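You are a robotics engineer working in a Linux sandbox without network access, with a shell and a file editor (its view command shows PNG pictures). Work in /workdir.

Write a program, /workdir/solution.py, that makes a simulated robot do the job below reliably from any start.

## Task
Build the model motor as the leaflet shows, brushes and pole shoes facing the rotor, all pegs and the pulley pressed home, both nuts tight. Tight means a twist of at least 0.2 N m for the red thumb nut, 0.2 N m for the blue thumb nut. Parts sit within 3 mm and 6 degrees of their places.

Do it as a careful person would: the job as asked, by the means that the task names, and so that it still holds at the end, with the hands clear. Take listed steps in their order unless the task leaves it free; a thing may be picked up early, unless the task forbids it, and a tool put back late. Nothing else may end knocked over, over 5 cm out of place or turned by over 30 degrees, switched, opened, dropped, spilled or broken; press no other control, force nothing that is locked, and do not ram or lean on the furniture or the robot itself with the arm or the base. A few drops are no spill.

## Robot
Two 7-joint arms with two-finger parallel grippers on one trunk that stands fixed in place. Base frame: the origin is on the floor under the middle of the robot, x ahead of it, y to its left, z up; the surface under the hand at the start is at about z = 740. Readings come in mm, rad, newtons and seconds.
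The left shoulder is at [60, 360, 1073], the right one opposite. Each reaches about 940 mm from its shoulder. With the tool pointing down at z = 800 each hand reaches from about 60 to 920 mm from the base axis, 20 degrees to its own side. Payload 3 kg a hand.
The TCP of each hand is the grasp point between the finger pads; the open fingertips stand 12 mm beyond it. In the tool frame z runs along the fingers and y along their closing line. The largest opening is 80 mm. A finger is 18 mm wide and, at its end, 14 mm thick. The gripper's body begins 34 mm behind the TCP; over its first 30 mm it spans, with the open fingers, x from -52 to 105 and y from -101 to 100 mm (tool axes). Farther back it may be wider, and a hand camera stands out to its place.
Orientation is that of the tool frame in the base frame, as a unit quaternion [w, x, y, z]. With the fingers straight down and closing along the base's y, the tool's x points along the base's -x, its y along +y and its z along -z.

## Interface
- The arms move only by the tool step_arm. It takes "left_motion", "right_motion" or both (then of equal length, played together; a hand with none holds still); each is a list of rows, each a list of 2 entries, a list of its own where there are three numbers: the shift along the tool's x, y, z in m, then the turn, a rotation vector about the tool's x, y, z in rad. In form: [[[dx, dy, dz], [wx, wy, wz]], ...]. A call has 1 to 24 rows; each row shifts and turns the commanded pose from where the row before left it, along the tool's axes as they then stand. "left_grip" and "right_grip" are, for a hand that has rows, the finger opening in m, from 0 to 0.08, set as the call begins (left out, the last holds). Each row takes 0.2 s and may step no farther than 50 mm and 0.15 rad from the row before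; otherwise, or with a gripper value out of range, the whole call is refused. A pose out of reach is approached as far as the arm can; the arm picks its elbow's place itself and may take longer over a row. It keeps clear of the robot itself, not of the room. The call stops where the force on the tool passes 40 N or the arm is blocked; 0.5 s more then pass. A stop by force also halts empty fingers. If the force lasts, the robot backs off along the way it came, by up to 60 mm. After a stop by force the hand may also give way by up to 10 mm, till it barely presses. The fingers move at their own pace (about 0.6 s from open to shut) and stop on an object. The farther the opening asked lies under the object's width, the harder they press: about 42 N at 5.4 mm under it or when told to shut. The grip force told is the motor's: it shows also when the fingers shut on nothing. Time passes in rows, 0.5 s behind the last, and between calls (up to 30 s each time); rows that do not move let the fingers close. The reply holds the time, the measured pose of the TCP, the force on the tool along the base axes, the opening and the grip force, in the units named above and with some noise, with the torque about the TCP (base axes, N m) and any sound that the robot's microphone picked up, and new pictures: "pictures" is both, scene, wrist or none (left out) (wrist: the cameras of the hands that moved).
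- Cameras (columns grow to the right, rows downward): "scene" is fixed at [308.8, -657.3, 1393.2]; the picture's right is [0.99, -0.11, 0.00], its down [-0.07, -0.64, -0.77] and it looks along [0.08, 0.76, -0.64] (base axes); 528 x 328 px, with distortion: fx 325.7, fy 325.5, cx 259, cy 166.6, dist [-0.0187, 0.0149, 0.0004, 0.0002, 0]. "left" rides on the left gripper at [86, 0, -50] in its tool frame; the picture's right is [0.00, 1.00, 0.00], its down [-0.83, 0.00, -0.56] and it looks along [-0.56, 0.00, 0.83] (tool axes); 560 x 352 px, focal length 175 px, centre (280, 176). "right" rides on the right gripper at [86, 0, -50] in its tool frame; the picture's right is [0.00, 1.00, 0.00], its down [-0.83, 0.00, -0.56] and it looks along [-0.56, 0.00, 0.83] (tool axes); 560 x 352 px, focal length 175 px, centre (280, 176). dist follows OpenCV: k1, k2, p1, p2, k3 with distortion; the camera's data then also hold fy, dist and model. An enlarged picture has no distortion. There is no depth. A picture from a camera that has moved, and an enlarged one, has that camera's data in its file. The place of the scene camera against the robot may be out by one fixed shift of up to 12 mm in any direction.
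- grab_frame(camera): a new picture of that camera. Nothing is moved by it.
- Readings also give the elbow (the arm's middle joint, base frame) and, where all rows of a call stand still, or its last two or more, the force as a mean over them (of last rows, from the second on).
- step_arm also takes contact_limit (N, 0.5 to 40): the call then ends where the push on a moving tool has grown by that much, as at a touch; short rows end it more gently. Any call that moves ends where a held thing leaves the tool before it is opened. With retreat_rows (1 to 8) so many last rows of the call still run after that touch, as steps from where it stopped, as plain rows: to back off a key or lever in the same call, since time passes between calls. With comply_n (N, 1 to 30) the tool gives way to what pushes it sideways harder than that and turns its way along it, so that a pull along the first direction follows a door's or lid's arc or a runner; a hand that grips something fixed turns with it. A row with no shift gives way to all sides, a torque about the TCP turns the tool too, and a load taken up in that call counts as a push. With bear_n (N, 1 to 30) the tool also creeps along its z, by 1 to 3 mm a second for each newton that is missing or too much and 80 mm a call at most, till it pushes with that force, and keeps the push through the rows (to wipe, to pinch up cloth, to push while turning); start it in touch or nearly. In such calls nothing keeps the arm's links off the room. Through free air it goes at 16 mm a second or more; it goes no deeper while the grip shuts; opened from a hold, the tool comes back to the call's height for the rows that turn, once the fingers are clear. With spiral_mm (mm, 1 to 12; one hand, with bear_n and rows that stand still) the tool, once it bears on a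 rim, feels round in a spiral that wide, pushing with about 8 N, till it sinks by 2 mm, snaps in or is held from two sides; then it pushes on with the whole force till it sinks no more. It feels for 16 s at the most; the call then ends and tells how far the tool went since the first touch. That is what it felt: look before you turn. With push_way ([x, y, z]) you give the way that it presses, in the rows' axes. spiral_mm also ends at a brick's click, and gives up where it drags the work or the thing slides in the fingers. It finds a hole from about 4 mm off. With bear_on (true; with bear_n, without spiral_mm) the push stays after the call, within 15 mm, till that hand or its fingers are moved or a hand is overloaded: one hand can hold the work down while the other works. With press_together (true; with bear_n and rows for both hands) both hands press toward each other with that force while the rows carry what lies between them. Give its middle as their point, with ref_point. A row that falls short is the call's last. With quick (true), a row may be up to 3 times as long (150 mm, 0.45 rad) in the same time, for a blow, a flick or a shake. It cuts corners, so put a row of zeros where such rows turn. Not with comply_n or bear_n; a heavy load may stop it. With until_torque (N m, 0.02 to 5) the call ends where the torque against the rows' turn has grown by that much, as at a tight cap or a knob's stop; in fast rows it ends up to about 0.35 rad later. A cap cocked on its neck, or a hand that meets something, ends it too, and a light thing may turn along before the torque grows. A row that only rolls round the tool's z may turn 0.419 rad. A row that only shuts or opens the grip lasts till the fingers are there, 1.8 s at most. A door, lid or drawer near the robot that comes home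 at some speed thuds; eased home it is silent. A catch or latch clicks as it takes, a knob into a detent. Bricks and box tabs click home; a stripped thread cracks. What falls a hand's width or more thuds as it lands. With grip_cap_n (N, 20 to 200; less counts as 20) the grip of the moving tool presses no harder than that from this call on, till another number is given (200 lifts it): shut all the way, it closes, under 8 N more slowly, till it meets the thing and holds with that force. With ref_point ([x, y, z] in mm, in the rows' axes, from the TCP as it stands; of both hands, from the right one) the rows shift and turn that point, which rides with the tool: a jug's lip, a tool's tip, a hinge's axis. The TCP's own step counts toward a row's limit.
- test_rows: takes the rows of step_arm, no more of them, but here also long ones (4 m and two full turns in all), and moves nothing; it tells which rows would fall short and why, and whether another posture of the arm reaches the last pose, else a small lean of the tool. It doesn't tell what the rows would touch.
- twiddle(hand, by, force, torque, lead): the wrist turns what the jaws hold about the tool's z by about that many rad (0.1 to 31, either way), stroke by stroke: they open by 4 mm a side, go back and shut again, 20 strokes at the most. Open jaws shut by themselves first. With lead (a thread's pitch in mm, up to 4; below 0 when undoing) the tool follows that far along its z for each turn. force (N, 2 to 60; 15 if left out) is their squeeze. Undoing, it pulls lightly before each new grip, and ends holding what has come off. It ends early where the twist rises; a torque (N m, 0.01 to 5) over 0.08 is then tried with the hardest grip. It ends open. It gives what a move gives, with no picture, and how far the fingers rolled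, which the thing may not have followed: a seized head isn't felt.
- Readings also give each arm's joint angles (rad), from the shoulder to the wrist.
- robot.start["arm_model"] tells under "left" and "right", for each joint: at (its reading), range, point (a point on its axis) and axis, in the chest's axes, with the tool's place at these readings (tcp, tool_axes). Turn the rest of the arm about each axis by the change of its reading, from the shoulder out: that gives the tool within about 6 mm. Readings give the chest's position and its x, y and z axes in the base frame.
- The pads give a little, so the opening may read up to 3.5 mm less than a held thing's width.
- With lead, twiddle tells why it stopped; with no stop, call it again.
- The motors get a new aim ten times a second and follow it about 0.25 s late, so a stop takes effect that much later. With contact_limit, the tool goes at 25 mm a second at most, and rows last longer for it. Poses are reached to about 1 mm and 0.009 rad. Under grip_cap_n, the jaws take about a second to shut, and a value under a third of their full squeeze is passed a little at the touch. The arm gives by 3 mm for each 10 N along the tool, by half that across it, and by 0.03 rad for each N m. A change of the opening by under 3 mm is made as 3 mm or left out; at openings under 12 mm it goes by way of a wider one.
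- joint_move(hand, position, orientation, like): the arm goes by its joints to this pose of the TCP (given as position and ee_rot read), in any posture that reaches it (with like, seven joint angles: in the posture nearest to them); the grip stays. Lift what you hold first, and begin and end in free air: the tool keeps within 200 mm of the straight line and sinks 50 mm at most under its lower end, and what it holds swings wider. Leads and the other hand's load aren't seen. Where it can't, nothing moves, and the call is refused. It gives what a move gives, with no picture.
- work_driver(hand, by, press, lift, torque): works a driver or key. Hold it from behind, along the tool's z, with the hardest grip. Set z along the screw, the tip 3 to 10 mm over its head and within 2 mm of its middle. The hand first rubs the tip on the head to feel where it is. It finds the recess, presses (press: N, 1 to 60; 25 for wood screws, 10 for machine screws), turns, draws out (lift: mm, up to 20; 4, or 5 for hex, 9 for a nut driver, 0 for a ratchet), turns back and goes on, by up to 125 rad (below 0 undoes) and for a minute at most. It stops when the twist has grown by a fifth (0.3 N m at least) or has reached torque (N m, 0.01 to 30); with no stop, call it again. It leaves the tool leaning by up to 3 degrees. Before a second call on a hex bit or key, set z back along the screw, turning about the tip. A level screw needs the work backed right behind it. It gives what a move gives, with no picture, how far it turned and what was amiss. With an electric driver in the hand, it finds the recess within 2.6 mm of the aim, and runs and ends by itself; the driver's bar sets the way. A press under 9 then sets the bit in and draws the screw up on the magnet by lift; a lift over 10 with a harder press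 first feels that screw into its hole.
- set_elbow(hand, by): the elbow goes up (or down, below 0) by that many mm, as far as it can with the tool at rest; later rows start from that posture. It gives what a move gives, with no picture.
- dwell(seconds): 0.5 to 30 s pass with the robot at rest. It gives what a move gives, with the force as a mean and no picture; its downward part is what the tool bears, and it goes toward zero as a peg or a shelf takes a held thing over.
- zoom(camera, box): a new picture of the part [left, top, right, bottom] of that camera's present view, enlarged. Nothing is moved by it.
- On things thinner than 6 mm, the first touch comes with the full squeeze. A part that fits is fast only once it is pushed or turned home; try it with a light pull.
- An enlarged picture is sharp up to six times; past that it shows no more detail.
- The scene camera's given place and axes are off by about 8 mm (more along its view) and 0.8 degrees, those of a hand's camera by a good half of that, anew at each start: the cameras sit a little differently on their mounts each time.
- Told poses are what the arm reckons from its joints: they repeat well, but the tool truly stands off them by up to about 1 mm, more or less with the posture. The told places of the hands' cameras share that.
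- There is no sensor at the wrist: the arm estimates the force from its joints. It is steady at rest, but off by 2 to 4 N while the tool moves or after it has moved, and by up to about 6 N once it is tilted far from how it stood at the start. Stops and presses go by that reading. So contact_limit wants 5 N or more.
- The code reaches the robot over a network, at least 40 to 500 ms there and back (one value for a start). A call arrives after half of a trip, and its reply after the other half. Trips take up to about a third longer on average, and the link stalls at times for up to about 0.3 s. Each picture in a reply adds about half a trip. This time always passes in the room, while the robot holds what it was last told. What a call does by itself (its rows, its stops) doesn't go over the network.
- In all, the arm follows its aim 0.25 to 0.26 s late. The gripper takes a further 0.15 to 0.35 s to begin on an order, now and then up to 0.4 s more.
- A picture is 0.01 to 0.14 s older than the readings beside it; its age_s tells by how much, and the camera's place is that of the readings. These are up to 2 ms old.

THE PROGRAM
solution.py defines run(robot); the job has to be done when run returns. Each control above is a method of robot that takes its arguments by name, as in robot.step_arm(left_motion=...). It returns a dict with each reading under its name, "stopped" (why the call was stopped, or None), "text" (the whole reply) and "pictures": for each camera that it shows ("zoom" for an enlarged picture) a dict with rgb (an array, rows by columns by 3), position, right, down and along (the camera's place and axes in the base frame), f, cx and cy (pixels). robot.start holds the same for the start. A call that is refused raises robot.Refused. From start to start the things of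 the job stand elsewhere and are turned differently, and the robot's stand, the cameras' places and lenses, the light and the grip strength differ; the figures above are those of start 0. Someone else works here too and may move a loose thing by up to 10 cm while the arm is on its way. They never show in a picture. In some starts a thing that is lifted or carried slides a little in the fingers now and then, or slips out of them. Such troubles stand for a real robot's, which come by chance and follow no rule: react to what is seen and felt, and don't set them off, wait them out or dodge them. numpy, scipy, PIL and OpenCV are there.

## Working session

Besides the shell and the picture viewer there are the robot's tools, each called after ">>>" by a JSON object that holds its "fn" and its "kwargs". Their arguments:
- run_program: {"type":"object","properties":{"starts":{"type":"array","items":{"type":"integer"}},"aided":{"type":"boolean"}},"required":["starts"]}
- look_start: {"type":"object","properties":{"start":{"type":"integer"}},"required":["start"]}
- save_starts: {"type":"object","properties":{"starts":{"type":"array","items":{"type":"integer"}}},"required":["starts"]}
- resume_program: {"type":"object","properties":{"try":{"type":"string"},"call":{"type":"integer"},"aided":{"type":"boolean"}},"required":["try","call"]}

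Start 0 reads:
clock: 0.0
left_position: [461.2, 309.3, 1078.8]
left_ee_rot: [0.0, -0.001, 1.0, 0.0]
left_contact_force: [0.0, 0.0, 0.0]
left_moment: [0.0, 0.0, 0.0]
left_gripper_width: 80.0
left_grip_force: 0.0
left_joint angles: [0.058, -0.445, 0.063, 2.505, 0.03, 1.08, 0.101]
left_elbow: [-2.1, 358.0, 1394.1]
right_position: [644.6, -129.8, 1012.5]
right_ee_rot: [0.0, 0.0, 1.0, 0.0]
right_contact_force: [0.0, 0.0, 0.0]
right_moment: [0.0, 0.0, 0.0]
right_gripper_width: 80.0
right_grip_force: 0.1
right_joint angles: [0.293, 0.295, 0.091, 1.833, -0.031, 1.016, 0.396]
right_elbow: [221.0, -303.9, 1352.0]
chest position: [-0.1, 0.2, 1073.0]
chest axes: [[1.0, 0.0, 0.0], [0.0, 1.0, 0.0], [0.0, 0.0, 1.0]]
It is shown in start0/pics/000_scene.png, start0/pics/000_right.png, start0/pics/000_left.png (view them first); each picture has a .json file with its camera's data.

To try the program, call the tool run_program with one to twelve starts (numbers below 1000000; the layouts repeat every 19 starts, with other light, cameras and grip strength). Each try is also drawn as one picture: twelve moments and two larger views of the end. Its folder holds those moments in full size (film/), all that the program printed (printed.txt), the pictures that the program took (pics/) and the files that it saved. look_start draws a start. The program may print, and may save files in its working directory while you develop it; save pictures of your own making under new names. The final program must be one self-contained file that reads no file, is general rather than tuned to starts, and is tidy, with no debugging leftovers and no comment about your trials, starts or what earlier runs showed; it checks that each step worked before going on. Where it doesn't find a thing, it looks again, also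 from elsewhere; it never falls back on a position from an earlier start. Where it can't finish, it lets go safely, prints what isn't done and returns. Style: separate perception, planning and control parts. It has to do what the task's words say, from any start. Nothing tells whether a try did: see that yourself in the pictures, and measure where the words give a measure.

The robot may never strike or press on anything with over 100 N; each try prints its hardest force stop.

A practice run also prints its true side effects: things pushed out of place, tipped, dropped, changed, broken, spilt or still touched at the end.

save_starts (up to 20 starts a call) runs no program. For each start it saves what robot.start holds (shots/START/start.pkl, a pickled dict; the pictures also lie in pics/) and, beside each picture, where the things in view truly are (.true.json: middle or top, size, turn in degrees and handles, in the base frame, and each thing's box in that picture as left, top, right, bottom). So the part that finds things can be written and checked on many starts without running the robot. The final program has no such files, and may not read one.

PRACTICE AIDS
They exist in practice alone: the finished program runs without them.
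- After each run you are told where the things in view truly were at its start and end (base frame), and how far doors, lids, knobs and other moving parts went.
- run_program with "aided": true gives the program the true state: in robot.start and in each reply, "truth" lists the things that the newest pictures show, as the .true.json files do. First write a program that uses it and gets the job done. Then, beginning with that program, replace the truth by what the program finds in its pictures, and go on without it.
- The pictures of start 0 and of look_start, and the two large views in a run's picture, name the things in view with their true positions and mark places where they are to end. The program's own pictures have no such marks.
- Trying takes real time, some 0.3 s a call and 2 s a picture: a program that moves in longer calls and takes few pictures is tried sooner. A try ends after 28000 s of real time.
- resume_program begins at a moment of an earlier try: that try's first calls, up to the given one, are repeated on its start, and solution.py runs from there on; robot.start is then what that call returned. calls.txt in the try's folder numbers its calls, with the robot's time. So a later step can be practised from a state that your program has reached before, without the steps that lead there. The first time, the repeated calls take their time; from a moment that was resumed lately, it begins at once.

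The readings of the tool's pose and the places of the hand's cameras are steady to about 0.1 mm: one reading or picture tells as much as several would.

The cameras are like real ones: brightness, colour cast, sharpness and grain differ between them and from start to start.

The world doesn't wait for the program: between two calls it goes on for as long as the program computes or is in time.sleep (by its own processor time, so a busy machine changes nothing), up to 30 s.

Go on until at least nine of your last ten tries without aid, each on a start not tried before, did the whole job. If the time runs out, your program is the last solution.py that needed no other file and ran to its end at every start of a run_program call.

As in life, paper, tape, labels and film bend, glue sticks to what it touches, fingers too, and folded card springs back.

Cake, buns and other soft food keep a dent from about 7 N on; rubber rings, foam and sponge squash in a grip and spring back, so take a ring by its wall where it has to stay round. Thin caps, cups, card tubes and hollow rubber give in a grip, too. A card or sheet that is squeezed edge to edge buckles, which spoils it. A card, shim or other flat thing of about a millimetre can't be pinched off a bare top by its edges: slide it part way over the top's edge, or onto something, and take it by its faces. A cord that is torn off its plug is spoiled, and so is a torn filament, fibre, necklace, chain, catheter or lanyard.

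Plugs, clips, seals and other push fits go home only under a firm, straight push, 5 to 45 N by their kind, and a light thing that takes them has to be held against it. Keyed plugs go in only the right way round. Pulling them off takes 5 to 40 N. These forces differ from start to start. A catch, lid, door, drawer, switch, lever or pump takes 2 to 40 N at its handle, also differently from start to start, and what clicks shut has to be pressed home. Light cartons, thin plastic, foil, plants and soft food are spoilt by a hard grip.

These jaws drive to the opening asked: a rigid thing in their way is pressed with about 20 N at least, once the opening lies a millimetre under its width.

```bash
cd /workdir; ls -laR . | head -50; cat start0/pics/*.json; nproc; free -g; python3 -V; pip list 2>/dev/null
```

```text
.:
total 16
drwxr-xr-x  4 agent agent 4096 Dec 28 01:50 .
drwxr-xr-x 22 root  root  4096 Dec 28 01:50 ..
drwxr-xr-x  2 agent agent 4096 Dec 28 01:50 pics
drwxr-xr-x  3 agent agent 4096 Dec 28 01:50 start0

./pics:
total 8
drwxr-xr-x 2 agent agent 4096 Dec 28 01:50 .
drwxr-xr-x 4 agent agent 4096 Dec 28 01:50 ..

./start0:
total 12
drwxr-xr-x 3 agent agent 4096 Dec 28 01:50 .
drwxr-xr-x 4 agent agent 4096 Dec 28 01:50 ..
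drwxr-xr-x 2 agent agent 4096 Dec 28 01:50 pics

./start0/pics:
total 804
drwxr-xr-x 2 agent agent   4096 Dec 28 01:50 .
drwxr-xr-x 3 agent agent   4096 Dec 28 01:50 ..
-rw-r--r-- 1 agent agent    193 Jan  1  1970 000_left.json
-rw-r--r-- 1 agent agent 307654 Jan  1  1970 000_left.png
-rw-r--r-- 1 agent agent    192 Jan  1  1970 000_right.json
-rw-r--r-- 1 agent agent 250012 Jan  1  1970 000_right.png
-rw-r--r-- 1 agent agent    274 Jan  1  1970 000_scene.json
-rw-r--r-- 1 agent agent 233884 Jan  1  1970 000_scene.png
{"position": [375.3, 309.1, 1129.3], "right": [-0.0028, 1.0, 0.0001], "down": [0.8268, 0.0022, 0.5624], "along": [0.5624, 0.0017, -0.8269], "f": 175.1, "cx": 280.0, "cy": 176.0, "age_s": 0.039}{"position": [559.1, -129.9, 1062.7], "right": [-0.0008, 1.0, 0.0005], "down": [0.827, 0.0003, 0.5623], "along": [0.5623, 0.0009, -0.827], "f": 175.1, "cx": 280.0, "cy": 176.0, "age_s": 0.034}{"position": [308.8, -657.3, 1393.2], "right": [0.9939, -0.1099, 0.0], "down": [-0.0703, -0.636, -0.7685], "along": [0.0844, 0.7638, -0.6399], "f": 325.7, "cx": 259.0, "cy": 166.6, "fy": 325.5, "dist": [-0.0187, 0.0149, 0.0004, 0.0002, 0], "model": "radial", "age_s": 0.061}2
               total        used        free      shared  buff/cache   available
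Mem:               3           0           3           0           0           3
Swap:              0           0           0
Python 3.13.15
```

View /workdir/start0/pics/000_scene.png

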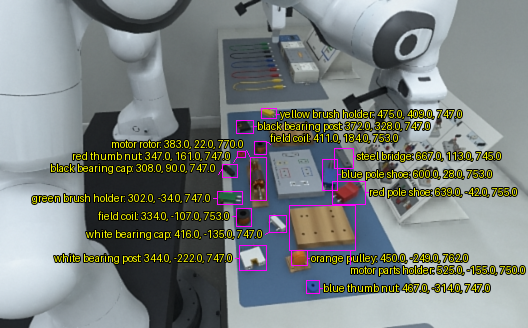

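View /workdir/start0/pics/000_right.png

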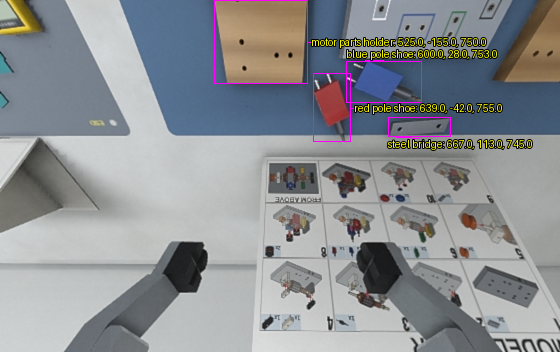

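View /workdir/start0/pics/000_left.png

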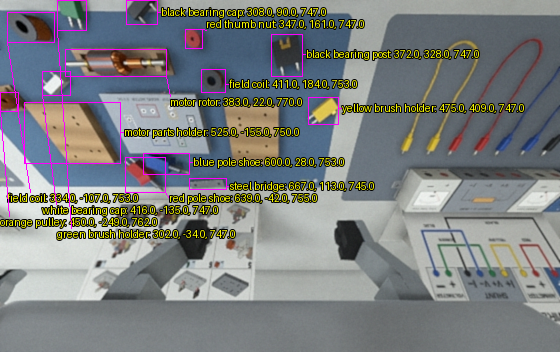

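>>> {"fn": "save_starts", "kwargs": {"starts": [0,1,2,3,4,5,6,7,8,9,10,11,12,13,14,15,16,17,18]}}

```text
shots/0: start.pkl, pics/000_scene.true.json, pics/000_right.true.json, pics/000_left.true.json
shots/1: start.pkl, pics/000_scene.true.json, pics/000_right.true.json, pics/000_left.true.json
shots/2: start.pkl, pics/000_scene.true.json, pics/000_right.true.json, pics/000_left.true.json
shots/3: start.pkl, pics/000_scene.true.json, pics/000_right.true.json, pics/000_left.true.json
shots/4: start.pkl, pics/000_scene.true.json, pics/000_right.true.json, pics/000_left.true.json
shots/5: start.pkl, pics/000_scene.true.json, pics/000_right.true.json, pics/000_left.true.json
shots/6: start.pkl, pics/000_scene.true.json, pics/000_right.true.json, pics/000_left.true.json
shots/7: start.pkl, pics/000_scene.true.json, pics/000_right.true.json, pics/000_left.true.json
shots/8: start.pkl, pics/000_scene.true.json, pics/000_right.true.json, pics/000_left.true.json
shots/9: start.pkl, pics/000_scene.true.json, pics/000_right.true.json, pics/000_left.true.json
shots/10: start.pkl, pics/000_scene.true.json, pics/000_right.true.json, pics/000_left.true.json
shots/11: start.pkl, pics/000_scene.true.json, pics/000_right.true.json, pics/000_left.true.json
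shots/12: start.pkl, pics/000_scene.true.json, pics/000_right.true.json, pics/000_left.true.json
shots/13: start.pkl, pics/000_scene.true.json, pics/000_right.true.json, pics/000_left.true.json
shots/14: start.pkl, pics/000_scene.true.json, pics/000_right.true.json, pics/000_left.true.json
shots/15: start.pkl, pics/000_scene.true.json, pics/000_right.true.json, pics/000_left.true.json
shots/16: start.pkl, pics/000_scene.true.json, pics/000_right.true.json, pics/000_left.true.json
shots/17: start.pkl, pics/000_scene.true.json, pics/000_right.true.json, pics/000_left.true.json
shots/18: start.pkl, pics/000_scene.true.json, pics/000_right.true.json, pics/000_left.true.json
```

```bash
cd /workdir; ls -R shots | head -40; python3 -c "
import numpy, scipy, cv2, PIL
print(numpy.__version__, scipy.__version__, cv2.__version__, PIL.__version__)
"; python3 -c "import numba" ; python3 -c "import torch"; python3 -c "import matplotlib"; python3 -c "import sklearn"; which gcc g++ cc; python3 -c "help('modules')" 2>/dev/null | head -100
```

```text
shots:
0
1
10
11
12
13
14
15
16
17
18
2
3
4
5
6
7
8
9

shots/0:
pics
start.pkl

shots/0/pics:
000_left.json
000_left.png
000_left.true.json
000_right.json
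000_right.png
000_right.true.json
000_scene.json
000_scene.png
000_scene.true.json

shots/1:
pics
start.pkl

2.3.5 1.16.1 4.12.0 12.3.0

Please wait a moment while I gather a list of all available modules...

OpenGL              _stat               fcntl               readline
PIL                 _statistics         filecmp             reprlib
__future__          _string             fileinput           resource
__hello__           _strptime           fnmatch             rlcompleter
__phello__          _struct             fractions           robot_link
_abc                _suggestions        fsspec              runpy
_aix_support        _symtable           ftplib              sched
_android_support    _sysconfig          functools           scipy
_apple_support      _sysconfigdata__linux_x86_64-linux-gnu gc                  secrets
_ast                _testbuffer         genericpath         select
_asyncio            _testcapi           getopt              selectors
_bisect             _testclinic         getpass             shelve
_blake2             _testclinic_limited gettext             shlex
_bz2                _testexternalinspection glfw                shutil
_codecs             _testimportmultiple glob                signal
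_codecs_cn          _testinternalcapi   graphlib            site
_codecs_hk          _testlimitedcapi    grp                 smtplib
_codecs_iso2022     _testmultiphase     gzip                socket
_codecs_jp          _testsinglephase    hashlib             socketserver
_codecs_kr          _thread             heapq               sqlite3
_codecs_tw          _threading_local    hmac                sre_compile
_collections        _tokenize           html                sre_constants
_collections_abc    _tracemalloc        http                sre_parse
_colorize           _typing             idlelib             ssl
_compat_pickle      _uuid               imaplib             stat
_compression        _warnings           importlib           statistics
_contextvars        _weakref            importlib_resources string
_csv                _weakrefset         inspect             stringprep
_ctypes             _xxtestfuzz         io                  struct
_ctypes_test        _zoneinfo           ipaddress           subprocess
_curses             abc                 itertools           symtable
_curses_panel       absl                json                sys
_datetime           antigravity         keyword             sysconfig
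_dbm                argparse            linecache           syslog
_decimal            array               locale              tabnanny
_elementtree        ast                 logging             tarfile
_functools          asyncio             lzma                tempfile
_gdbm               atexit              mailbox             termios
_hashlib            base64              marshal             test
_heapq              bdb                 math                textwrap
_imp                binascii            mimetypes           this
_interpchannels     bisect              mmap                threading
_interpqueues       builtins            modulefinder        time
_interpreters       bz2                 mujoco              timeit
_io                 cProfile            multiprocessing     tkinter
_ios_support        calendar            netrc               token
_json               cmath               ntpath              tokenize
_locale             cmd                 nturl2path          tomllib
_lsprof             code                numbers             trace
_lzma               codecs              numpy               traceback
_markupbase         codeop              opcode              tracemalloc
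_md5                collections         operator            tty
_multibytecodec     colorsys            optparse            turtle
_multiprocessing    compileall          os                  turtledemo
_opcode             concurrent          pathlib             types
_opcode_metadata    configparser        pdb                 typing
_operator           contextlib          pickle              typing_extensions
_osx_support        contextvars         pickletools         unicodedata
_pickle             copy                pkgutil             unittest
_posixshmem         copyreg             platform            urllib
_posixsubprocess    csv                 plistlib            uuid
_py_abc             ctypes              poplib              venv
_pydatetime         curses              posix               warnings
_pydecimal          cv2                 posixpath           wave
_pyio               dataclasses         pprint              weakref
_pylong             datetime            profile             webbrowser
_pyrepl             dbm                 pstats              wsgiref
_queue              decimal             pty                 xml
_random             difflib             pwd                 xmlrpc
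_sha1               dis                 py_compile          xxlimited
_sha2               doctest             pyclbr              xxlimited_35
_sha3               email               pydoc               xxsubtype
_signal             encodings           pydoc_data          zipapp
_sitebuiltins       ensurepip           pyexpat             zipfile
_socket             enum                queue               zipimport
_sqlite3            errno               quopri              zipp
_sre                etils               random              zlib
_ssl                faulthandler        re                  zoneinfo

Enter any module name to get more help.  Or, type "modules spam" to search
for modules whose name or summary contain the string "spam".
Traceback (most recent call last):
  File "<string>", line 1, in <module>
    import numba
ModuleNotFoundError: No module named 'numba'
Traceback (most recent call last):
  File "<string>", line 1, in <module>
    import torch
ModuleNotFoundError: No module named 'torch'
Traceback (most recent call last):
  File "<string>", line 1, in <module>
    import matplotlib
ModuleNotFoundError: No module named 'matplotlib'
Traceback (most recent call last):
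  File "<string>", line 1, in <module>
    import sklearn
ModuleNotFoundError: No module named 'sklearn'
which: no gcc in (/usr/local/sbin:/usr/local/bin:/usr/sbin:/usr/bin:/sbin:/bin)
which: no g++ in (/usr/local/sbin:/usr/local/bin:/usr/sbin:/usr/bin:/sbin:/bin)
which: no cc in (/usr/local/sbin:/usr/local/bin:/usr/sbin:/usr/bin:/sbin:/bin)
```

```bash
cd /workdir; cat shots/0/pics/000_scene.true.json; echo; python3 -c "
import pickle
s=pickle.load(open('shots/0/start.pkl','rb'))
for k,v in s.items():
    if k=='pictures':
        for c,p in v.items(): print(c,{a:(b.shape if hasattr(b,'shape') and a=='rgb' else b) for a,b in p.items()})
    else: print(k,repr(v))
"
```

```text
{"time_s": 0.0, "things": [{"name": "motor rotor", "centre": [383.0, 22.0, 770.0], "size": [40.0, 40.0, 173.0], "yaw": -179.0, "tilt": 90, "foot_top_z": [746.0, 793.0], "box": [250, 157, 266, 200]}, {"name": "field coil", "centre": [411.0, 184.0, 753.0], "size": [37.0, 37.0, 27.0], "yaw": -107.0, "tilt": 0, "foot_top_z": [740.0, 767.0], "box": [254, 141, 266, 154]}, {"name": "field coil", "centre": [334.0, -107.0, 753.0], "size": [37.0, 37.0, 27.0], "yaw": 161.0, "tilt": 0, "foot_top_z": [740.0, 767.0], "box": [236, 208, 251, 226]}, {"name": "steel bridge", "centre": [667.0, 113.0, 745.0], "size": [24.0, 94.0, 10.0], "yaw": -175.0, "tilt": 0, "foot_top_z": [740.0, 750.0], "box": [334, 148, 353, 168]}, {"name": "black bearing post", "centre": [372.0, 328.0, 747.0], "size": [14.0, 48.0, 55.0], "yaw": 15.0, "tilt": 90, "foot_top_z": [740.0, 754.0], "box": [236, 120, 253, 133]}, {"name": "white bearing post", "centre": [344.0, -222.0, 747.0], "size": [14.0, 48.0, 55.0], "yaw": 105.0, "tilt": 90, "foot_top_z": [740.0, 754.0], "box": [239, 245, 266, 270]}, {"name": "black bearing cap", "centre": [308.0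, 90.0, 747.0], "size": [14.0, 48.0, 25.0], "yaw": 36.0, "tilt": 90, "foot_top_z": [740.0, 754.0], "box": [222, 164, 237, 177]}, {"name": "white bearing cap", "centre": [416.0, -135.0, 747.0], "size": [14.0, 48.0, 25.0], "yaw": -151.0, "tilt": 90, "foot_top_z": [740.0, 754.0], "box": [269, 215, 286, 232]}, {"name": "orange pulley", "centre": [450.0, -249.0, 762.0], "size": [34.0, 34.0, 16.0], "yaw": -173.0, "tilt": 90, "foot_top_z": [744.0, 780.0], "box": [291, 250, 307, 265]}, {"name": "yellow brush holder", "centre": [475.0, 409.0, 747.0], "size": [14.0, 36.0, 62.0], "yaw": 35.0, "tilt": 90, "foot_top_z": [740.0, 754.0], "box": [261, 108, 276, 118]}, {"name": "green brush holder", "centre": [302.0, -34.0, 747.0], "size": [14.0, 36.0, 62.0], "yaw": -156.0, "tilt": 90, "foot_top_z": [740.0, 754.0], "box": [217, 191, 242, 204]}, {"name": "red pole shoe", "centre": [639.0, -42.0, 755.0], "size": [36.0, 30.0, 117.0], "yaw": 118.0, "tilt": 90, "foot_top_z": [740.0, 770.0], "box": [332, 181, 365, 204]}, {"name": "blue pole shoe", "centre": [600.0, 28.0, 753.0], "size": [36.0, 30.0, 117.0], "yaw": 161.0, "tilt": 82, "foot_top_z": [730.0, 777.0], "box": [322, 159, 337, 190]}, {"name": "red thumb nut", "centre": [347.0, 161.0, 747.0], "size": [26.0, 26.0, 14.0], "yaw": -115.0, "tilt": 0, "foot_top_z": [740.0, 754.0], "box": [237, 151, 245, 157]}, {"name": "blue thumb nut", "centre": [467.0, -314.0, 747.0], "size": [26.0, 26.0, 14.0], "yaw": -96.0, "tilt": 0, "foot_top_z": [740.0, 754.0], "box": [306, 280, 319, 293]}, {"name": "motor parts holder", "centre": [525.0, -155.0, 750.0], "size": [112.0, 140.0, 20.0], "yaw": -90.0, "tilt": 0, "foot_top_z": [740.0, 760.0], "box": [289, 205, 355, 250]}]}
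stopped None
text 'clock: 0.0\nleft_position: [461.2, 309.3, 1078.8]\nleft_ee_rot: [0.0, -0.001, 1.0, 0.0]\nleft_contact_force: [0.0, 0.0, 0.0]\nleft_moment: [0.0, 0.0, 0.0]\nleft_gripper_width: 80.0\nleft_grip_force: 0.0\nleft_joint angles: [0.058, -0.445, 0.063, 2.505, 0.03, 1.08, 0.101]\nleft_elbow: [-2.1, 358.0, 1394.1]\nright_position: [644.6, -129.8, 1012.5]\nright_ee_rot: [0.0, 0.0, 1.0, 0.0]\nright_contact_force: [0.0, 0.0, 0.0]\nright_moment: [0.0, 0.0, 0.0]\nright_gripper_width: 80.0\nright_grip_force: 0.1\nright_joint angles: [0.293, 0.295, 0.091, 1.833, -0.031, 1.016, 0.396]\nright_elbow: [221.0, -303.9, 1352.0]\nchest position: [-0.1, 0.2, 1073.0]\nchest axes: [[1.0, 0.0, 0.0], [0.0, 1.0, 0.0], [0.0, 0.0, 1.0]]'
clock 0.0
left_position [461.2, 309.3, 1078.8]
left_ee_rot [0.0, -0.001, 1.0, 0.0]
left_contact_force [0.0, 0.0, 0.0]
left_moment [0.0, 0.0, 0.0]
left_gripper_width 80.0
left_grip_force 0.0
left_joint angles [0.058, -0.445, 0.063, 2.505, 0.03, 1.08, 0.101]
left_elbow [-2.1, 358.0, 1394.1]
right_position [644.6, -129.8, 1012.5]
right_ee_rot [0.0, 0.0, 1.0, 0.0]
right_contact_force [0.0, 0.0, 0.0]
right_moment [0.0, 0.0, 0.0]
right_gripper_width 80.0
right_grip_force 0.1
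right_joint angles [0.293, 0.295, 0.091, 1.833, -0.031, 1.016, 0.396]
right_elbow [221.0, -303.9, 1352.0]
chest position [-0.1, 0.2, 1073.0]
chest axes [[1.0, 0.0, 0.0], [0.0, 1.0, 0.0], [0.0, 0.0, 1.0]]
scene {'position': array([ 308.8, -657.3, 1393.2]), 'right': array([ 0.9939, -0.1099,  0.    ]), 'down': array([-0.0703, -0.636 , -0.7685]), 'along': array([ 0.0844,  0.7638, -0.6399]), 'f': 325.7, 'cx': 259.0, 'cy': 166.6, 'fy': 325.5, 'dist': array([-0.0187,  0.0149,  0.0004,  0.0002,  0.    ]), 'model': 'radial', 'age_s': 0.061, 'rgb': (328, 528, 3)}
right {'position': array([ 559.1, -129.9, 1062.7]), 'right': array([-8.e-04,  1.e+00,  5.e-04]), 'down': array([8.270e-01, 3.000e-04, 5.623e-01]), 'along': array([ 0.5623,  0.0009, -0.827 ]), 'f': 175.1, 'cx': 280.0, 'cy': 176.0, 'age_s': 0.034, 'rgb': (352, 560, 3)}
left {'position': array([ 375.3,  309.1, 1129.3]), 'right': array([-2.8e-03,  1.0e+00,  1.0e-04]), 'down': array([0.8268, 0.0022, 0.5624]), 'along': array([ 0.5624,  0.0017, -0.8269]), 'f': 175.1, 'cx': 280.0, 'cy': 176.0, 'age_s': 0.039, 'rgb': (352, 560, 3)}
arm_model {'left': {'at': [0.05829, -0.44506, 0.06248, 2.50525, 0.03037, 1.08036, 0.1021], 'range': [[-2.86234, 2.86234], [-1.72788, 1.72788], [-2.86234, 2.86234], [0.10472, 3.03687], [-2.86234, 2.86234], [-0.57596, 3.12414], [-3.64774, 2.07694]], 'point': [[60.0, 360.0, 0.0], [60.0, 360.0, 0.0], [-75.8, 367.9, 285.2], [-1.9, 358.5, 320.7], [373.6, 318.1, 212.7], [373.6, 318.1, 212.7], [461.1, 309.3, 105.7]], 'axis': [[0.0, 0.0, -1.0], [0.0583, 0.9983, 0.0], [0.4297, -0.0251, -0.9026], [0.1145, 0.9931, 0.0269], [-0.8779, 0.0885, 0.4707], [0.1003, 0.995, 0.0001], [-0.0003, -0.0001, 1.0]], 'slides': [False, False, False, False, False, False, False], 'tcp': [461.2, 309.3, 5.7], 'tool_axes': [[-1.0, -0.0016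, -0.0003], [-0.0016, 1.0, 0.0001], [0.0003, 0.0001, -1.0]]}, 'right': {'at': [0.29252, 0.29444, 0.09041, 1.8319, -0.03089, 1.01631, 0.39567], 'range': [[-2.86234, 2.86234], [-1.72788, 1.72788], [-2.86234, 2.86234], [0.10472, 3.03687], [-2.86234, 2.86234], [-0.57596, 3.12414], [-3.64774, 2.07694]], 'point': [[60.0, -360.0, 0.0], [60.0, -360.0, 0.0], [147.8, -333.5, 302.4], [220.9, -303.7, 278.6], [563.3, -163.6, 146.6], [563.3, -163.6, 146.6], [644.5, -129.7, 39.6]], 'axis': [[0.0, 0.0, 1.0], [-0.2884, 0.9575, 0.0], [0.2779, 0.0837, 0.957], [-0.37, 0.9287, 0.0262], [0.7847, 0.3275, -0.5263], [-0.3852, 0.9229, 0.0], [0.0003, 0.0001, -1.0]], 'slides': [False, False, False, False, False, False, False], 'tcp': [644.6, -129.7, -60.4], 'tool_axes': [[-1.0, 0.0002, -0.0003], [0.0002, 1.0, 0.0001], [0.0003, 0.0001, -1.0]]}}
```

>>> {"fn": "look_start", "kwargs": {"start": 1}}

```text
clock: 0.0
left_position: [383.5, 491.7, 1023.8]
left_ee_rot: [-0.001, 0.001, 1.0, 0.0]
left_contact_force: [0.0, 0.0, 0.0]
left_moment: [0.0, 0.0, 0.0]
left_gripper_width: 79.9
left_grip_force: 0.1
left_joint angles: [-0.408, -0.567, 0.021, 2.749, 0.014, 0.962, -0.4]
left_elbow: [-31.1, 319.2, 1383.9]
right_position: [408.5, 40.1, 1086.3]
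right_ee_rot: [0.0, 0.0, 1.0, 0.0]
right_contact_force: [0.0, 0.0, 0.0]
right_moment: [0.0, 0.0, 0.0]
right_gripper_width: 79.9
right_grip_force: 0.2
right_joint angles: [0.738, -0.061, 0.113, 2.101, 0.009, 1.101, 0.848]
right_elbow: [100.1, -311.0, 1392.9]
chest position: [-0.1, 0.1, 1073.0]
chest axes: [[1.0, 0.0, 0.0], [0.0, 1.0, 0.0], [0.0, 0.0, 1.0]]
pictures: runs/002_start1/pics/000_scene.png, runs/002_start1/pics/000_right.png, runs/002_start1/pics/000_left.png
```

```bash
cd /workdir; mkdir -p tmp; python3 -c "
from PIL import Image
import numpy as np
for cam in ['scene','left','right']:
    ims=[Image.open(f'shots/{i}/pics/000_{cam}.png') for i in range(9)]
    w,h=ims[0].size
    M=Image.new('RGB',(w*3,h*3))
    for i,im in enumerate(ims): M.paste(im,((i%3)*w,(i//3)*h))
    M.save(f'tmp/m_{cam}.png')
"
python3 - <<'E'
import json
for i in range(19):
    d={}
    for cam in ['scene','left','right']:
        for t in json.load(open(f'/workdir/shots/{i}/pics/000_{cam}.true.json'))['things']:
            d[t['name']+str(t['centre'])]=t
    print('---',i,len(d))
    for t in d.values(): print('  ',t['name'],t['centre'],t['size'],t['yaw'],t['tilt'],t['foot_top_z'], {k:v for k,v in t.items() if k not in('name','centre','size','yaw','tilt','foot_top_z','box')} or '')
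E
```

```text
--- 0 16
   motor rotor [383.0, 22.0, 770.0] [40.0, 40.0, 173.0] -179.0 90 [746.0, 793.0] 
   field coil [411.0, 184.0, 753.0] [37.0, 37.0, 27.0] -107.0 0 [740.0, 767.0] 
   field coil [334.0, -107.0, 753.0] [37.0, 37.0, 27.0] 161.0 0 [740.0, 767.0] 
   steel bridge [667.0, 113.0, 745.0] [24.0, 94.0, 10.0] -175.0 0 [740.0, 750.0] 
   black bearing post [372.0, 328.0, 747.0] [14.0, 48.0, 55.0] 15.0 90 [740.0, 754.0] 
   white bearing post [344.0, -222.0, 747.0] [14.0, 48.0, 55.0] 105.0 90 [740.0, 754.0] 
   black bearing cap [308.0, 90.0, 747.0] [14.0, 48.0, 25.0] 36.0 90 [740.0, 754.0] 
   white bearing cap [416.0, -135.0, 747.0] [14.0, 48.0, 25.0] -151.0 90 [740.0, 754.0] 
   orange pulley [450.0, -249.0, 762.0] [34.0, 34.0, 16.0] -173.0 90 [744.0, 780.0] 
   yellow brush holder [475.0, 409.0, 747.0] [14.0, 36.0, 62.0] 35.0 90 [740.0, 754.0] 
   green brush holder [302.0, -34.0, 747.0] [14.0, 36.0, 62.0] -156.0 90 [740.0, 754.0] 
   red pole shoe [639.0, -42.0, 755.0] [36.0, 30.0, 117.0] 118.0 90 [740.0, 770.0] 
   blue pole shoe [600.0, 28.0, 753.0] [36.0, 30.0, 117.0] 161.0 82 [730.0, 777.0] 
   red thumb nut [347.0, 161.0, 747.0] [26.0, 26.0, 14.0] -115.0 0 [740.0, 754.0] 
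   blue thumb nut [467.0, -314.0, 747.0] [26.0, 26.0, 14.0] -96.0 0 [740.0, 754.0] 
   motor parts holder [525.0, -155.0, 750.0] [112.0, 140.0, 20.0] -90.0 0 [740.0, 760.0] 
--- 1 16
   motor rotor [339.0, 73.0, 770.0] [40.0, 40.0, 173.0] -179.0 90 [746.0, 793.0] 
   field coil [383.0, 305.0, 753.0] [37.0, 37.0, 27.0] 84.0 0 [740.0, 767.0] 
   field coil [466.0, -359.0, 753.0] [37.0, 37.0, 27.0] -63.0 0 [740.0, 767.0] 
   steel bridge [455.0, 365.0, 745.0] [24.0, 94.0, 10.0] -86.0 0 [740.0, 750.0] 
   black bearing post [558.0, 403.0, 747.0] [14.0, 48.0, 55.0] 138.0 90 [740.0, 754.0] 
   white bearing post [639.0, -37.0, 747.0] [14.0, 48.0, 55.0] -66.0 90 [740.0, 754.0] 
   black bearing cap [471.0, 390.0, 754.0] [14.0, 48.0, 25.0] 94.0 98 [740.0, 768.0] 
   white bearing cap [355.0, -96.0, 747.0] [14.0, 48.0, 25.0] 4.0 90 [740.0, 754.0] 
   orange pulley [475.0, -278.0, 762.0] [34.0, 34.0, 16.0] 150.0 90 [744.0, 780.0] 
   yellow brush holder [371.0, 490.0, 747.0] [14.0, 36.0, 62.0] 6.0 90 [740.0, 754.0] 
   green brush holder [380.0, -203.0, 747.0] [14.0, 36.0, 62.0] 142.0 90 [740.0, 754.0] 
   red pole shoe [637.0, 269.0, 755.0] [36.0, 30.0, 117.0] -25.0 90 [740.0, 770.0] 
   blue pole shoe [608.0, 116.0, 753.0] [36.0, 30.0, 117.0] 30.0 82 [730.0, 777.0] 
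   red thumb nut [408.0, 219.0, 747.0] [26.0, 26.0, 14.0] 114.0 0 [740.0, 754.0] 
   blue thumb nut [335.0, -177.0, 747.0] [26.0, 26.0, 14.0] 151.0 0 [740.0, 754.0] Traceback (most recent call last):
  File "<stdin>", line 8, in <module>
KeyError: 'size'
```

View /workdir/tmp/m_scene.png

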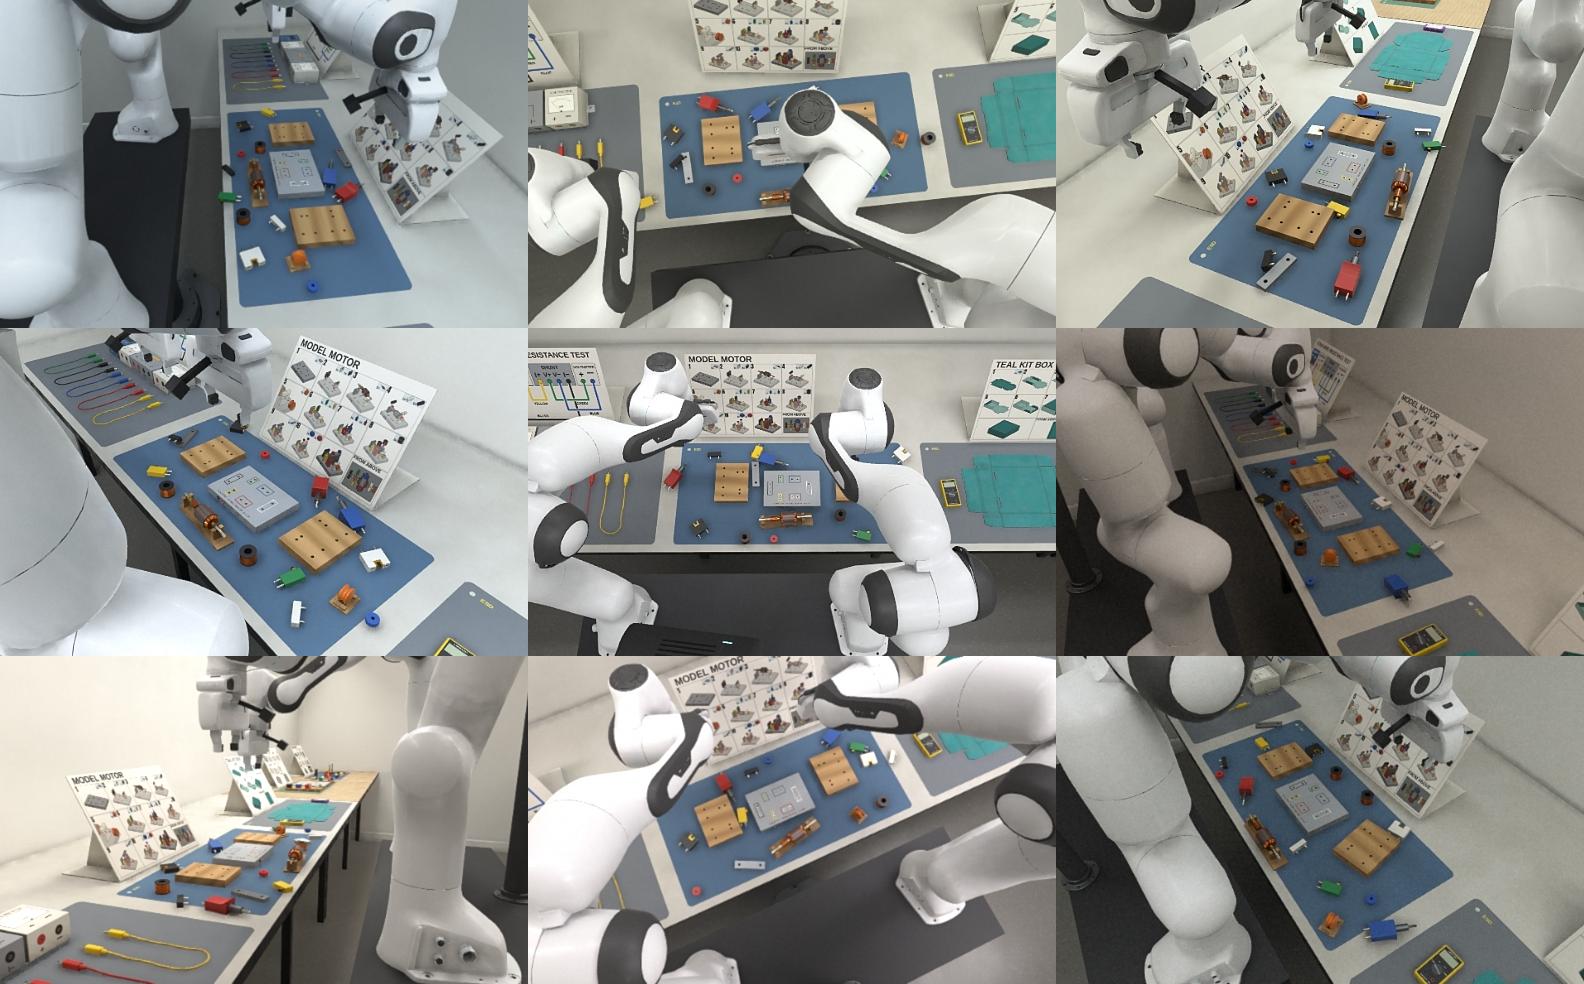

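```bash
cd /workdir; python3 - <<'E'
import json
for i in range(19):
    d={}
    for cam in ['scene','left','right']:
        for t in json.load(open(f'/workdir/shots/{i}/pics/000_{cam}.true.json'))['things']:
            d[t['name']+str(t.get('centre'))]=t
    print('---',i,len(d))
    for t in d.values():
        if 'size' not in t: print('  ',t); continue
        print('  ',t['name'][:14],*[int(x) for x in t['centre']],'|',int(t['yaw']),t['tilt'],*[int(x) for x in t['foot_top_z']], {k:v for k,v in t.items() if k not in('name','centre','size','yaw','tilt','foot_top_z','box')} or '')
E
```

```text
--- 0 16
   motor rotor 383 22 770 | -179 90 746 793 
   field coil 411 184 753 | -107 0 740 767 
   field coil 334 -107 753 | 161 0 740 767 
   steel bridge 667 113 745 | -175 0 740 750 
   black bearing  372 328 747 | 15 90 740 754 
   white bearing  344 -222 747 | 105 90 740 754 
   black bearing  308 90 747 | 36 90 740 754 
   white bearing  416 -135 747 | -151 90 740 754 
   orange pulley 450 -249 762 | -173 90 744 780 
   yellow brush h 475 409 747 | 35 90 740 754 
   green brush ho 302 -34 747 | -156 90 740 754 
   red pole shoe 639 -42 755 | 118 90 740 770 
   blue pole shoe 600 28 753 | 161 82 730 777 
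   red thumb nut 347 161 747 | -115 0 740 754 
   blue thumb nut 467 -314 747 | -96 0 740 754 
   motor parts ho 525 -155 750 | -90 0 740 760 
--- 1 16
   motor rotor 339 73 770 | -179 90 746 793 
   field coil 383 305 753 | 84 0 740 767 
   field coil 466 -359 753 | -63 0 740 767 
   steel bridge 455 365 745 | -86 0 740 750 
   black bearing  558 403 747 | 138 90 740 754 
   white bearing  639 -37 747 | -66 90 740 754 
   black bearing  471 390 754 | 94 98 740 768 
   white bearing  355 -96 747 | 4 90 740 754 
   orange pulley 475 -278 762 | 150 90 744 780 
   yellow brush h 371 490 747 | 6 90 740 754 
   green brush ho 380 -203 747 | 142 90 740 754 
   red pole shoe 637 269 755 | -25 90 740 770 
   blue pole shoe 608 116 753 | 30 82 730 777 
   red thumb nut 408 219 747 | 114 0 740 754 
   blue thumb nut 335 -177 747 | 151 0 740 754 
   {'name': 'yellow patch lead', 'centre': [426.0, 654.0, 742.0], 'corners': [[359.0, 677.0, 742.0], [356.0, 628.0, 742.0], [520.0, 622.0, 746.0], [520.0, 686.0, 746.0]], 'top_z': 746.0, 'box': [521, 101, 560, 152]}
--- 2 16
   motor rotor 288 -28 770 | -174 90 746 793 
   field coil 332 151 753 | -85 0 740 767 
   field coil 361 -193 753 | -153 0 740 767 
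   steel bridge 448 294 745 | -14 0 740 750 
   black bearing  585 39 747 | 130 90 740 754 
   white bearing  589 -199 747 | 8 90 740 754 
   black bearing  472 280 754 | 3 112 740 768 
   white bearing  294 -317 747 | 108 90 740 754 
   orange pulley 514 -417 762 | 148 90 744 780 
   yellow brush h 410 89 747 | 76 90 740 754 
   green brush ho 248 -256 747 | 164 90 740 754 
   red pole shoe 314 247 755 | 3 90 740 770 
   blue pole shoe 449 -335 753 | -91 82 730 777 
   red thumb nut 598 140 747 | -141 0 740 754 
   blue thumb nut 572 -128 747 | -104 0 740 754 
   motor parts ho 475 -255 750 | -90 0 740 760 
--- 3 16
   motor rotor 367 6 770 | 177 90 746 793 
   field coil 354 154 753 | -178 0 740 767 
   field coil 378 -143 753 | 79 0 740 767 
   steel bridge 521 333 745 | 120 0 740 750 
   black bearing  670 290 747 | 121 90 740 754 
   white bearing  578 -306 747 | 67 90 740 754 
   black bearing  482 341 753 | 120 84 739 767 
   white bearing  366 -309 747 | -48 90 740 754 
   orange pulley 457 -341 762 | -173 90 744 780 
   yellow brush h 383 240 747 | 34 90 740 754 
   green brush ho 407 -233 747 | 83 90 740 754 
   red pole shoe 640 -87 755 | -52 90 740 770 
   blue pole shoe 628 -192 753 | 161 82 730 777 
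   red thumb nut 639 120 747 | -156 0 740 754 
   blue thumb nut 460 -403 747 | -4 0 740 754 
   motor parts ho 525 205 750 | -90 0 740 760 
--- 4 16
   motor rotor 340 -127 770 | -176 90 746 793 
   field coil 278 4 753 | 162 0 740 767 
   field coil 355 -310 753 | 88 0 740 767 
   steel bridge 509 -25 745 | -87 0 740 750 
   black bearing  310 154 747 | -143 90 740 754 
   white bearing  580 -534 747 | 131 90 740 754 
   black bearing  581 122 747 | -177 90 740 754 
   white bearing  377 -546 747 | 84 90 740 754 
   orange pulley 395 -470 762 | -175 90 744 780 
   yellow brush h 601 -26 747 | -143 90 740 754 
   green brush ho 292 -378 747 | -10 90 740 754 
   red pole shoe 503 249 755 | 57 90 740 770 
   blue pole shoe 554 -82 755 | -16 87 737 772 
   red thumb nut 274 -90 747 | 2 0 740 754 
   blue thumb nut 619 -354 747 | 67 0 740 754 
   motor parts ho 475 55 750 | -90 0 740 760 
--- 5 16
   motor rotor 409 34 770 | -174 90 746 793 
   field coil 460 227 753 | -59 0 740 767 
   field coil 394 -99 753 | -115 0 740 767 
   steel bridge 428 364 745 | -118 0 740 750 
   black bearing  378 183 747 | 27 90 740 754 
   white bearing  711 15 747 | -170 90 740 754 
   black bearing  430 329 752 | -118 77 738 766 
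   white bearing  752 -227 747 | 106 90 740 754 
   orange pulley 454 -169 762 | 154 90 744 780 
   yellow brush h 650 356 747 | -100 90 740 754 
   green brush ho 695 -223 747 | -54 90 740 754 
   red pole shoe 690 207 755 | 11 90 740 770 
   blue pole shoe 565 -341 753 | 1 82 730 777 
   red thumb nut 544 378 747 | 12 0 740 754 
   blue thumb nut 373 -228 747 | 41 0 740 754 
   rotor rest 409 31 756 | -84 0 740 773 
--- 6 16
   motor rotor 389 -92 770 | -174 90 746 793 
   field coil 635 238 753 | -167 0 740 767 
   field coil 407 -254 753 | 176 0 740 767 
   steel bridge 427 200 745 | 74 0 740 750 
   black bearing  698 80 747 | -133 90 740 754 
   white bearing  418 -337 747 | -129 90 740 754 
   black bearing  555 288 747 | -154 90 740 754 
   white bearing  396 -425 747 | -68 90 740 754 
   orange pulley 526 -422 762 | 162 90 744 780 
   yellow brush h 376 126 747 | 48 90 740 754 
   green brush ho 565 -510 747 | -40 90 740 754 
   red pole shoe 447 294 755 | -101 90 740 770 
   blue pole shoe 678 -159 753 | 38 82 730 777 
   red thumb nut 443 43 747 | 28 0 740 754 
   blue thumb nut 443 -519 747 | -12 0 740 754 
   motor base 550 -100 751 | -90 0 740 762 
--- 7 16
   motor rotor 326 -43 770 | -167 90 746 793 
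   field coil 597 309 753 | -132 0 740 767 
   field coil 313 -351 753 | 123 0 740 767 
   steel bridge 303 119 745 | 154 0 740 750 
   black bearing  450 272 747 | 114 90 740 754 
   white bearing  472 -382 747 | -8 90 740 754 
   black bearing  585 -6 747 | 176 90 740 754 
   white bearing  437 -460 747 | -127 90 740 754 
   orange pulley 308 -261 762 | -159 90 744 780 
   yellow brush h 453 76 747 | -111 90 740 754 
   green brush ho 512 -370 747 | 151 90 740 754 
   red pole shoe 570 90 755 | -82 90 740 770 
   blue pole shoe 596 -320 753 | 22 82 730 777 
   red thumb nut 296 298 747 | 164 0 740 754 
   blue thumb nut 603 -74 747 | -136 0 740 754 
   motor parts ho 475 -255 750 | -90 0 740 760 
--- 8 16
   motor rotor 278 -150 770 | -179 90 746 793 
   field coil 579 -34 753 | -16 0 740 767 
   field coil 598 -168 753 | -98 0 740 767 
   steel bridge 522 310 745 | -117 0 740 750 
   black bearing  585 111 747 | 91 90 740 754 
   white bearing  596 -310 747 | 47 90 740 754 
   black bearing  305 204 747 | 164 90 740 754 
   white bearing  345 -216 747 | -79 90 740 754 
   orange pulley 301 -439 762 | -154 90 744 780 
   yellow brush h 459 220 747 | -2 90 740 754 
   green brush ho 349 -354 747 | 43 90 740 754 
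   red pole shoe 314 48 755 | -33 90 740 770 
   blue pole shoe 401 -522 753 | 64 82 730 777 
   red thumb nut 274 155 747 | 3 0 740 754 
   blue thumb nut 412 -437 747 | 176 0 740 754 
   motor parts ho 494 -309 750 | -75 0 740 760 
--- 9 16
   motor rotor 300 -124 770 | 170 90 746 793 
   field coil 583 -223 753 | -54 0 740 767 
   field coil 279 -319 753 | 73 0 740 767 
   steel bridge 648 146 745 | -18 0 740 750 
   black bearing  441 -28 747 | 0 90 740 754 
   white bearing  266 -421 747 | 112 90 740 754 
   black bearing  628 131 757 | 162 90 750 764 
   white bearing  376 -563 747 | 47 90 740 754 
   orange pulley 536 -480 762 | 169 90 744 780 
   yellow brush h 342 87 747 | -44 90 740 754 
   green brush ho 315 -480 747 | -166 90 740 754 
   red pole shoe 341 -317 755 | 3 90 740 770 
   blue pole shoe 568 -48 753 | -170 82 730 777 
   red thumb nut 276 24 747 | 65 0 740 754 
   blue thumb nut 465 -538 747 | 154 0 740 754 
   motor leaflet 748 -175 873 | -95 0 740 1005 
--- 10 16
   motor rotor 317 -111 770 | 176 90 746 793 
   field coil 357 149 753 | 3 0 740 767 
   field coil 361 -297 753 | 22 0 740 767 
   steel bridge 292 121 745 | 1 0 740 750 
   black bearing  433 251 747 | -91 90 740 754 
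   white bearing  573 -232 747 | -120 90 740 754 
   black bearing  572 -38 747 | -80 90 740 754 
   white bearing  517 -415 747 | 7 90 740 754 
   orange pulley 454 -446 762 | -172 90 744 780 
   yellow brush h 280 25 747 | 169 90 740 754 
   green brush ho 347 -527 747 | 51 90 740 754 
   red pole shoe 576 48 755 | 162 90 740 770 
   blue pole shoe 597 -123 753 | -63 82 730 777 
   red thumb nut 533 233 747 | 82 0 740 754 
   blue thumb nut 577 -432 747 | -150 0 740 754 
   motor leaflet 755 -207 873 | -96 0 740 1005 
--- 11 16
   motor rotor 385 41 770 | -177 90 746 793 
   field coil 386 287 753 | 64 0 740 767 
   field coil 462 -95 753 | -165 0 740 767 
   steel bridge 470 381 745 | 91 0 740 750 
   black bearing  652 387 747 | 105 90 740 754 
   white bearing  405 -206 747 | -9 90 740 754 
   black bearing  695 181 747 | -11 90 740 754 
   white bearing  439 -349 747 | -105 90 740 754 
   orange pulley 427 -280 762 | -144 90 744 780 
   yellow brush h 680 272 747 | -104 90 740 754 
   green brush ho 548 -256 747 | -83 90 740 754 
   red pole shoe 452 257 755 | -2 90 740 770 
   blue pole shoe 629 -372 753 | -36 82 730 777 
   red thumb nut 657 17 747 | 3 0 740 754 
   blue thumb nut 530 -314 747 | 74 0 740 754 
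   motor parts ho 575 255 750 | -90 0 740 760 
--- 12 16
   motor rotor 309 -22 770 | -168 90 746 793 
   field coil 544 278 753 | -125 0 740 767 
   field coil 462 -376 753 | 110 0 740 767 
   steel bridge 562 -17 745 | -162 0 740 750 
   black bearing  311 319 747 | 55 90 740 754 
   white bearing  651 -344 747 | 145 90 740 754 
   black bearing  368 166 747 | -18 90 740 754 
   white bearing  576 -118 747 | -130 90 740 754 
   orange pulley 358 -409 762 | -174 90 744 780 
   yellow brush h 432 276 747 | 5 90 740 754 
   green brush ho 306 -280 747 | 8 90 740 754 
   red pole shoe 297 188 755 | 72 90 740 770 
   blue pole shoe 555 -467 753 | -114 82 730 777 
   red thumb nut 595 153 747 | 136 0 740 754 
   blue thumb nut 601 -251 747 | 133 0 740 754 
   motor parts ho 475 -255 750 | -90 0 740 760 
--- 13 16
   motor rotor 311 -63 770 | -162 90 746 793 
   field coil 340 67 753 | 96 0 740 767 
   field coil 553 1 753 | 99 0 740 767 
   steel bridge 413 322 745 | 175 0 740 750 
   black bearing  516 319 747 | 175 90 740 754 
   white bearing  583 -239 747 | -85 90 740 754 
   black bearing  327 291 747 | 9 90 740 754 
   white bearing  289 -300 747 | -66 90 740 754 
   orange pulley 357 -393 762 | -175 90 744 780 
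   yellow brush h 295 161 747 | -75 90 740 754 
   green brush ho 588 -158 747 | 23 90 740 754 
   red pole shoe 467 60 772 | 0 66 734 809 
   blue pole shoe 530 -394 753 | -160 82 730 777 
   red thumb nut 669 167 747 | 70 0 740 754 
   blue thumb nut 302 -238 747 | 24 0 740 754 
   motor parts ho 442 169 750 | -91 0 740 760 
--- 14 16
   motor rotor 374 -114 770 | -177 90 746 793 
   field coil 347 199 753 | 11 0 740 767 
   field coil 637 -168 753 | 67 0 740 767 
   steel bridge 447 209 745 | -88 0 740 750 
   black bearing  607 217 747 | 58 90 740 754 
   white bearing  486 -218 756 | -90 58 735 776 
   black bearing  647 60 747 | 45 90 740 754 
   white bearing  644 -66 747 | 135 90 740 754 
   orange pulley 551 -445 762 | 167 90 744 780 
   yellow brush h 350 325 747 | 71 90 740 754 
   green brush ho 381 -268 747 | 98 90 740 754 
   red pole shoe 589 326 755 | -65 90 740 770 
   blue pole shoe 612 -240 753 | 32 82 730 777 
   red thumb nut 347 28 747 | 95 0 740 754 
   blue thumb nut 303 -118 747 | 11 0 740 754 
   motor base 500 -100 751 | -90 0 740 762 
--- 15 16
   motor rotor 291 -112 770 | 174 90 746 793 
   field coil 357 58 753 | -15 0 740 767 
   field coil 276 -253 753 | -101 0 740 767 
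   steel bridge 323 176 745 | -106 0 740 750 
   black bearing  575 15 747 | 179 90 740 754 
   white bearing  563 -453 747 | 85 90 740 754 
   black bearing  344 132 747 | 35 90 740 754 
   white bearing  479 -520 747 | -24 90 740 754 
   orange pulley 324 -484 762 | 162 90 744 780 
   yellow brush h 270 93 747 | 14 90 740 754 
   green brush ho 564 -101 747 | 1 90 740 754 
   red pole shoe 497 148 755 | -105 90 740 770 
   blue pole shoe 590 -283 753 | -143 82 730 777 
   red thumb nut 439 208 747 | 156 0 740 754 
   blue thumb nut 362 -366 747 | 157 0 740 754 
   motor parts ho 475 -355 750 | -90 0 740 760 
--- 16 16
   motor rotor 465 -61 770 | 179 90 746 793 
   field coil 487 157 753 | 46 0 740 767 
   field coil 429 -215 753 | 100 0 740 767 
   steel bridge 562 255 745 | 71 0 740 750 
   black bearing  641 22 751 | -90 72 736 766 
   white bearing  484 -306 747 | 149 90 740 754 
   black bearing  575 233 756 | -109 90 740 771 
   white bearing  634 -414 747 | -164 90 740 754 
   orange pulley 499 -435 762 | 156 90 744 780 
   yellow brush h 689 -47 747 | -92 90 740 754 
   green brush ho 573 -229 747 | -86 90 740 754 
   red pole shoe 754 -25 755 | 148 90 740 770 
   blue pole shoe 728 -390 753 | -61 82 730 777 
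   red thumb nut 746 132 747 | -85 0 740 754 
   blue thumb nut 480 -503 747 | 175 0 740 754 
   motor parts ho 625 106 750 | -90 0 740 760 
--- 17 16
   motor rotor 326 -134 770 | 178 90 746 793 
   field coil 340 258 753 | -143 0 740 767 
   field coil 412 -363 753 | 174 0 740 767 
   steel bridge 462 165 745 | 51 0 740 750 
   black bearing  636 114 747 | -167 90 740 754 
   white bearing  331 -320 747 | -53 90 740 754 
   black bearing  393 -28 747 | -121 90 740 754 
   white bearing  304 -424 747 | -154 90 740 754 
   orange pulley 404 -461 762 | -157 90 744 780 
   yellow brush h 617 -142 747 | 125 90 740 754 
   green brush ho 547 -474 747 | -64 90 740 754 
   red pole shoe 336 36 755 | 66 90 740 770 
   blue pole shoe 617 -56 753 | 31 82 730 777 
   red thumb nut 354 109 747 | 117 0 740 754 
   blue thumb nut 642 -336 747 | -119 0 740 754 
   motor parts ho 525 -355 750 | -90 0 740 760 
--- 18 16
   motor rotor 349 50 770 | 170 90 746 793 
   field coil 358 277 753 | -68 0 740 767 
   field coil 624 -309 753 | -74 0 740 767 
   steel bridge 570 478 745 | 68 0 740 750 
   black bearing  360 410 747 | 154 90 740 754 
   white bearing  363 -311 747 | -148 90 740 754 
   black bearing  597 -7 747 | -138 90 740 754 
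   white bearing  613 87 747 | 61 90 740 754 
   orange pulley 367 -139 762 | 162 90 744 780 
   yellow brush h 694 309 747 | -74 90 740 754 
   green brush ho 315 -236 747 | 11 90 740 754 
   red pole shoe 440 355 755 | -177 90 740 770 
   blue pole shoe 633 -138 753 | 175 82 730 777 
   red thumb nut 335 212 747 | 94 0 740 754 
   blue thumb nut 405 -217 747 | -73 0 740 754 
   motor parts ho 525 -155 750 | -90 0 740 760 
```

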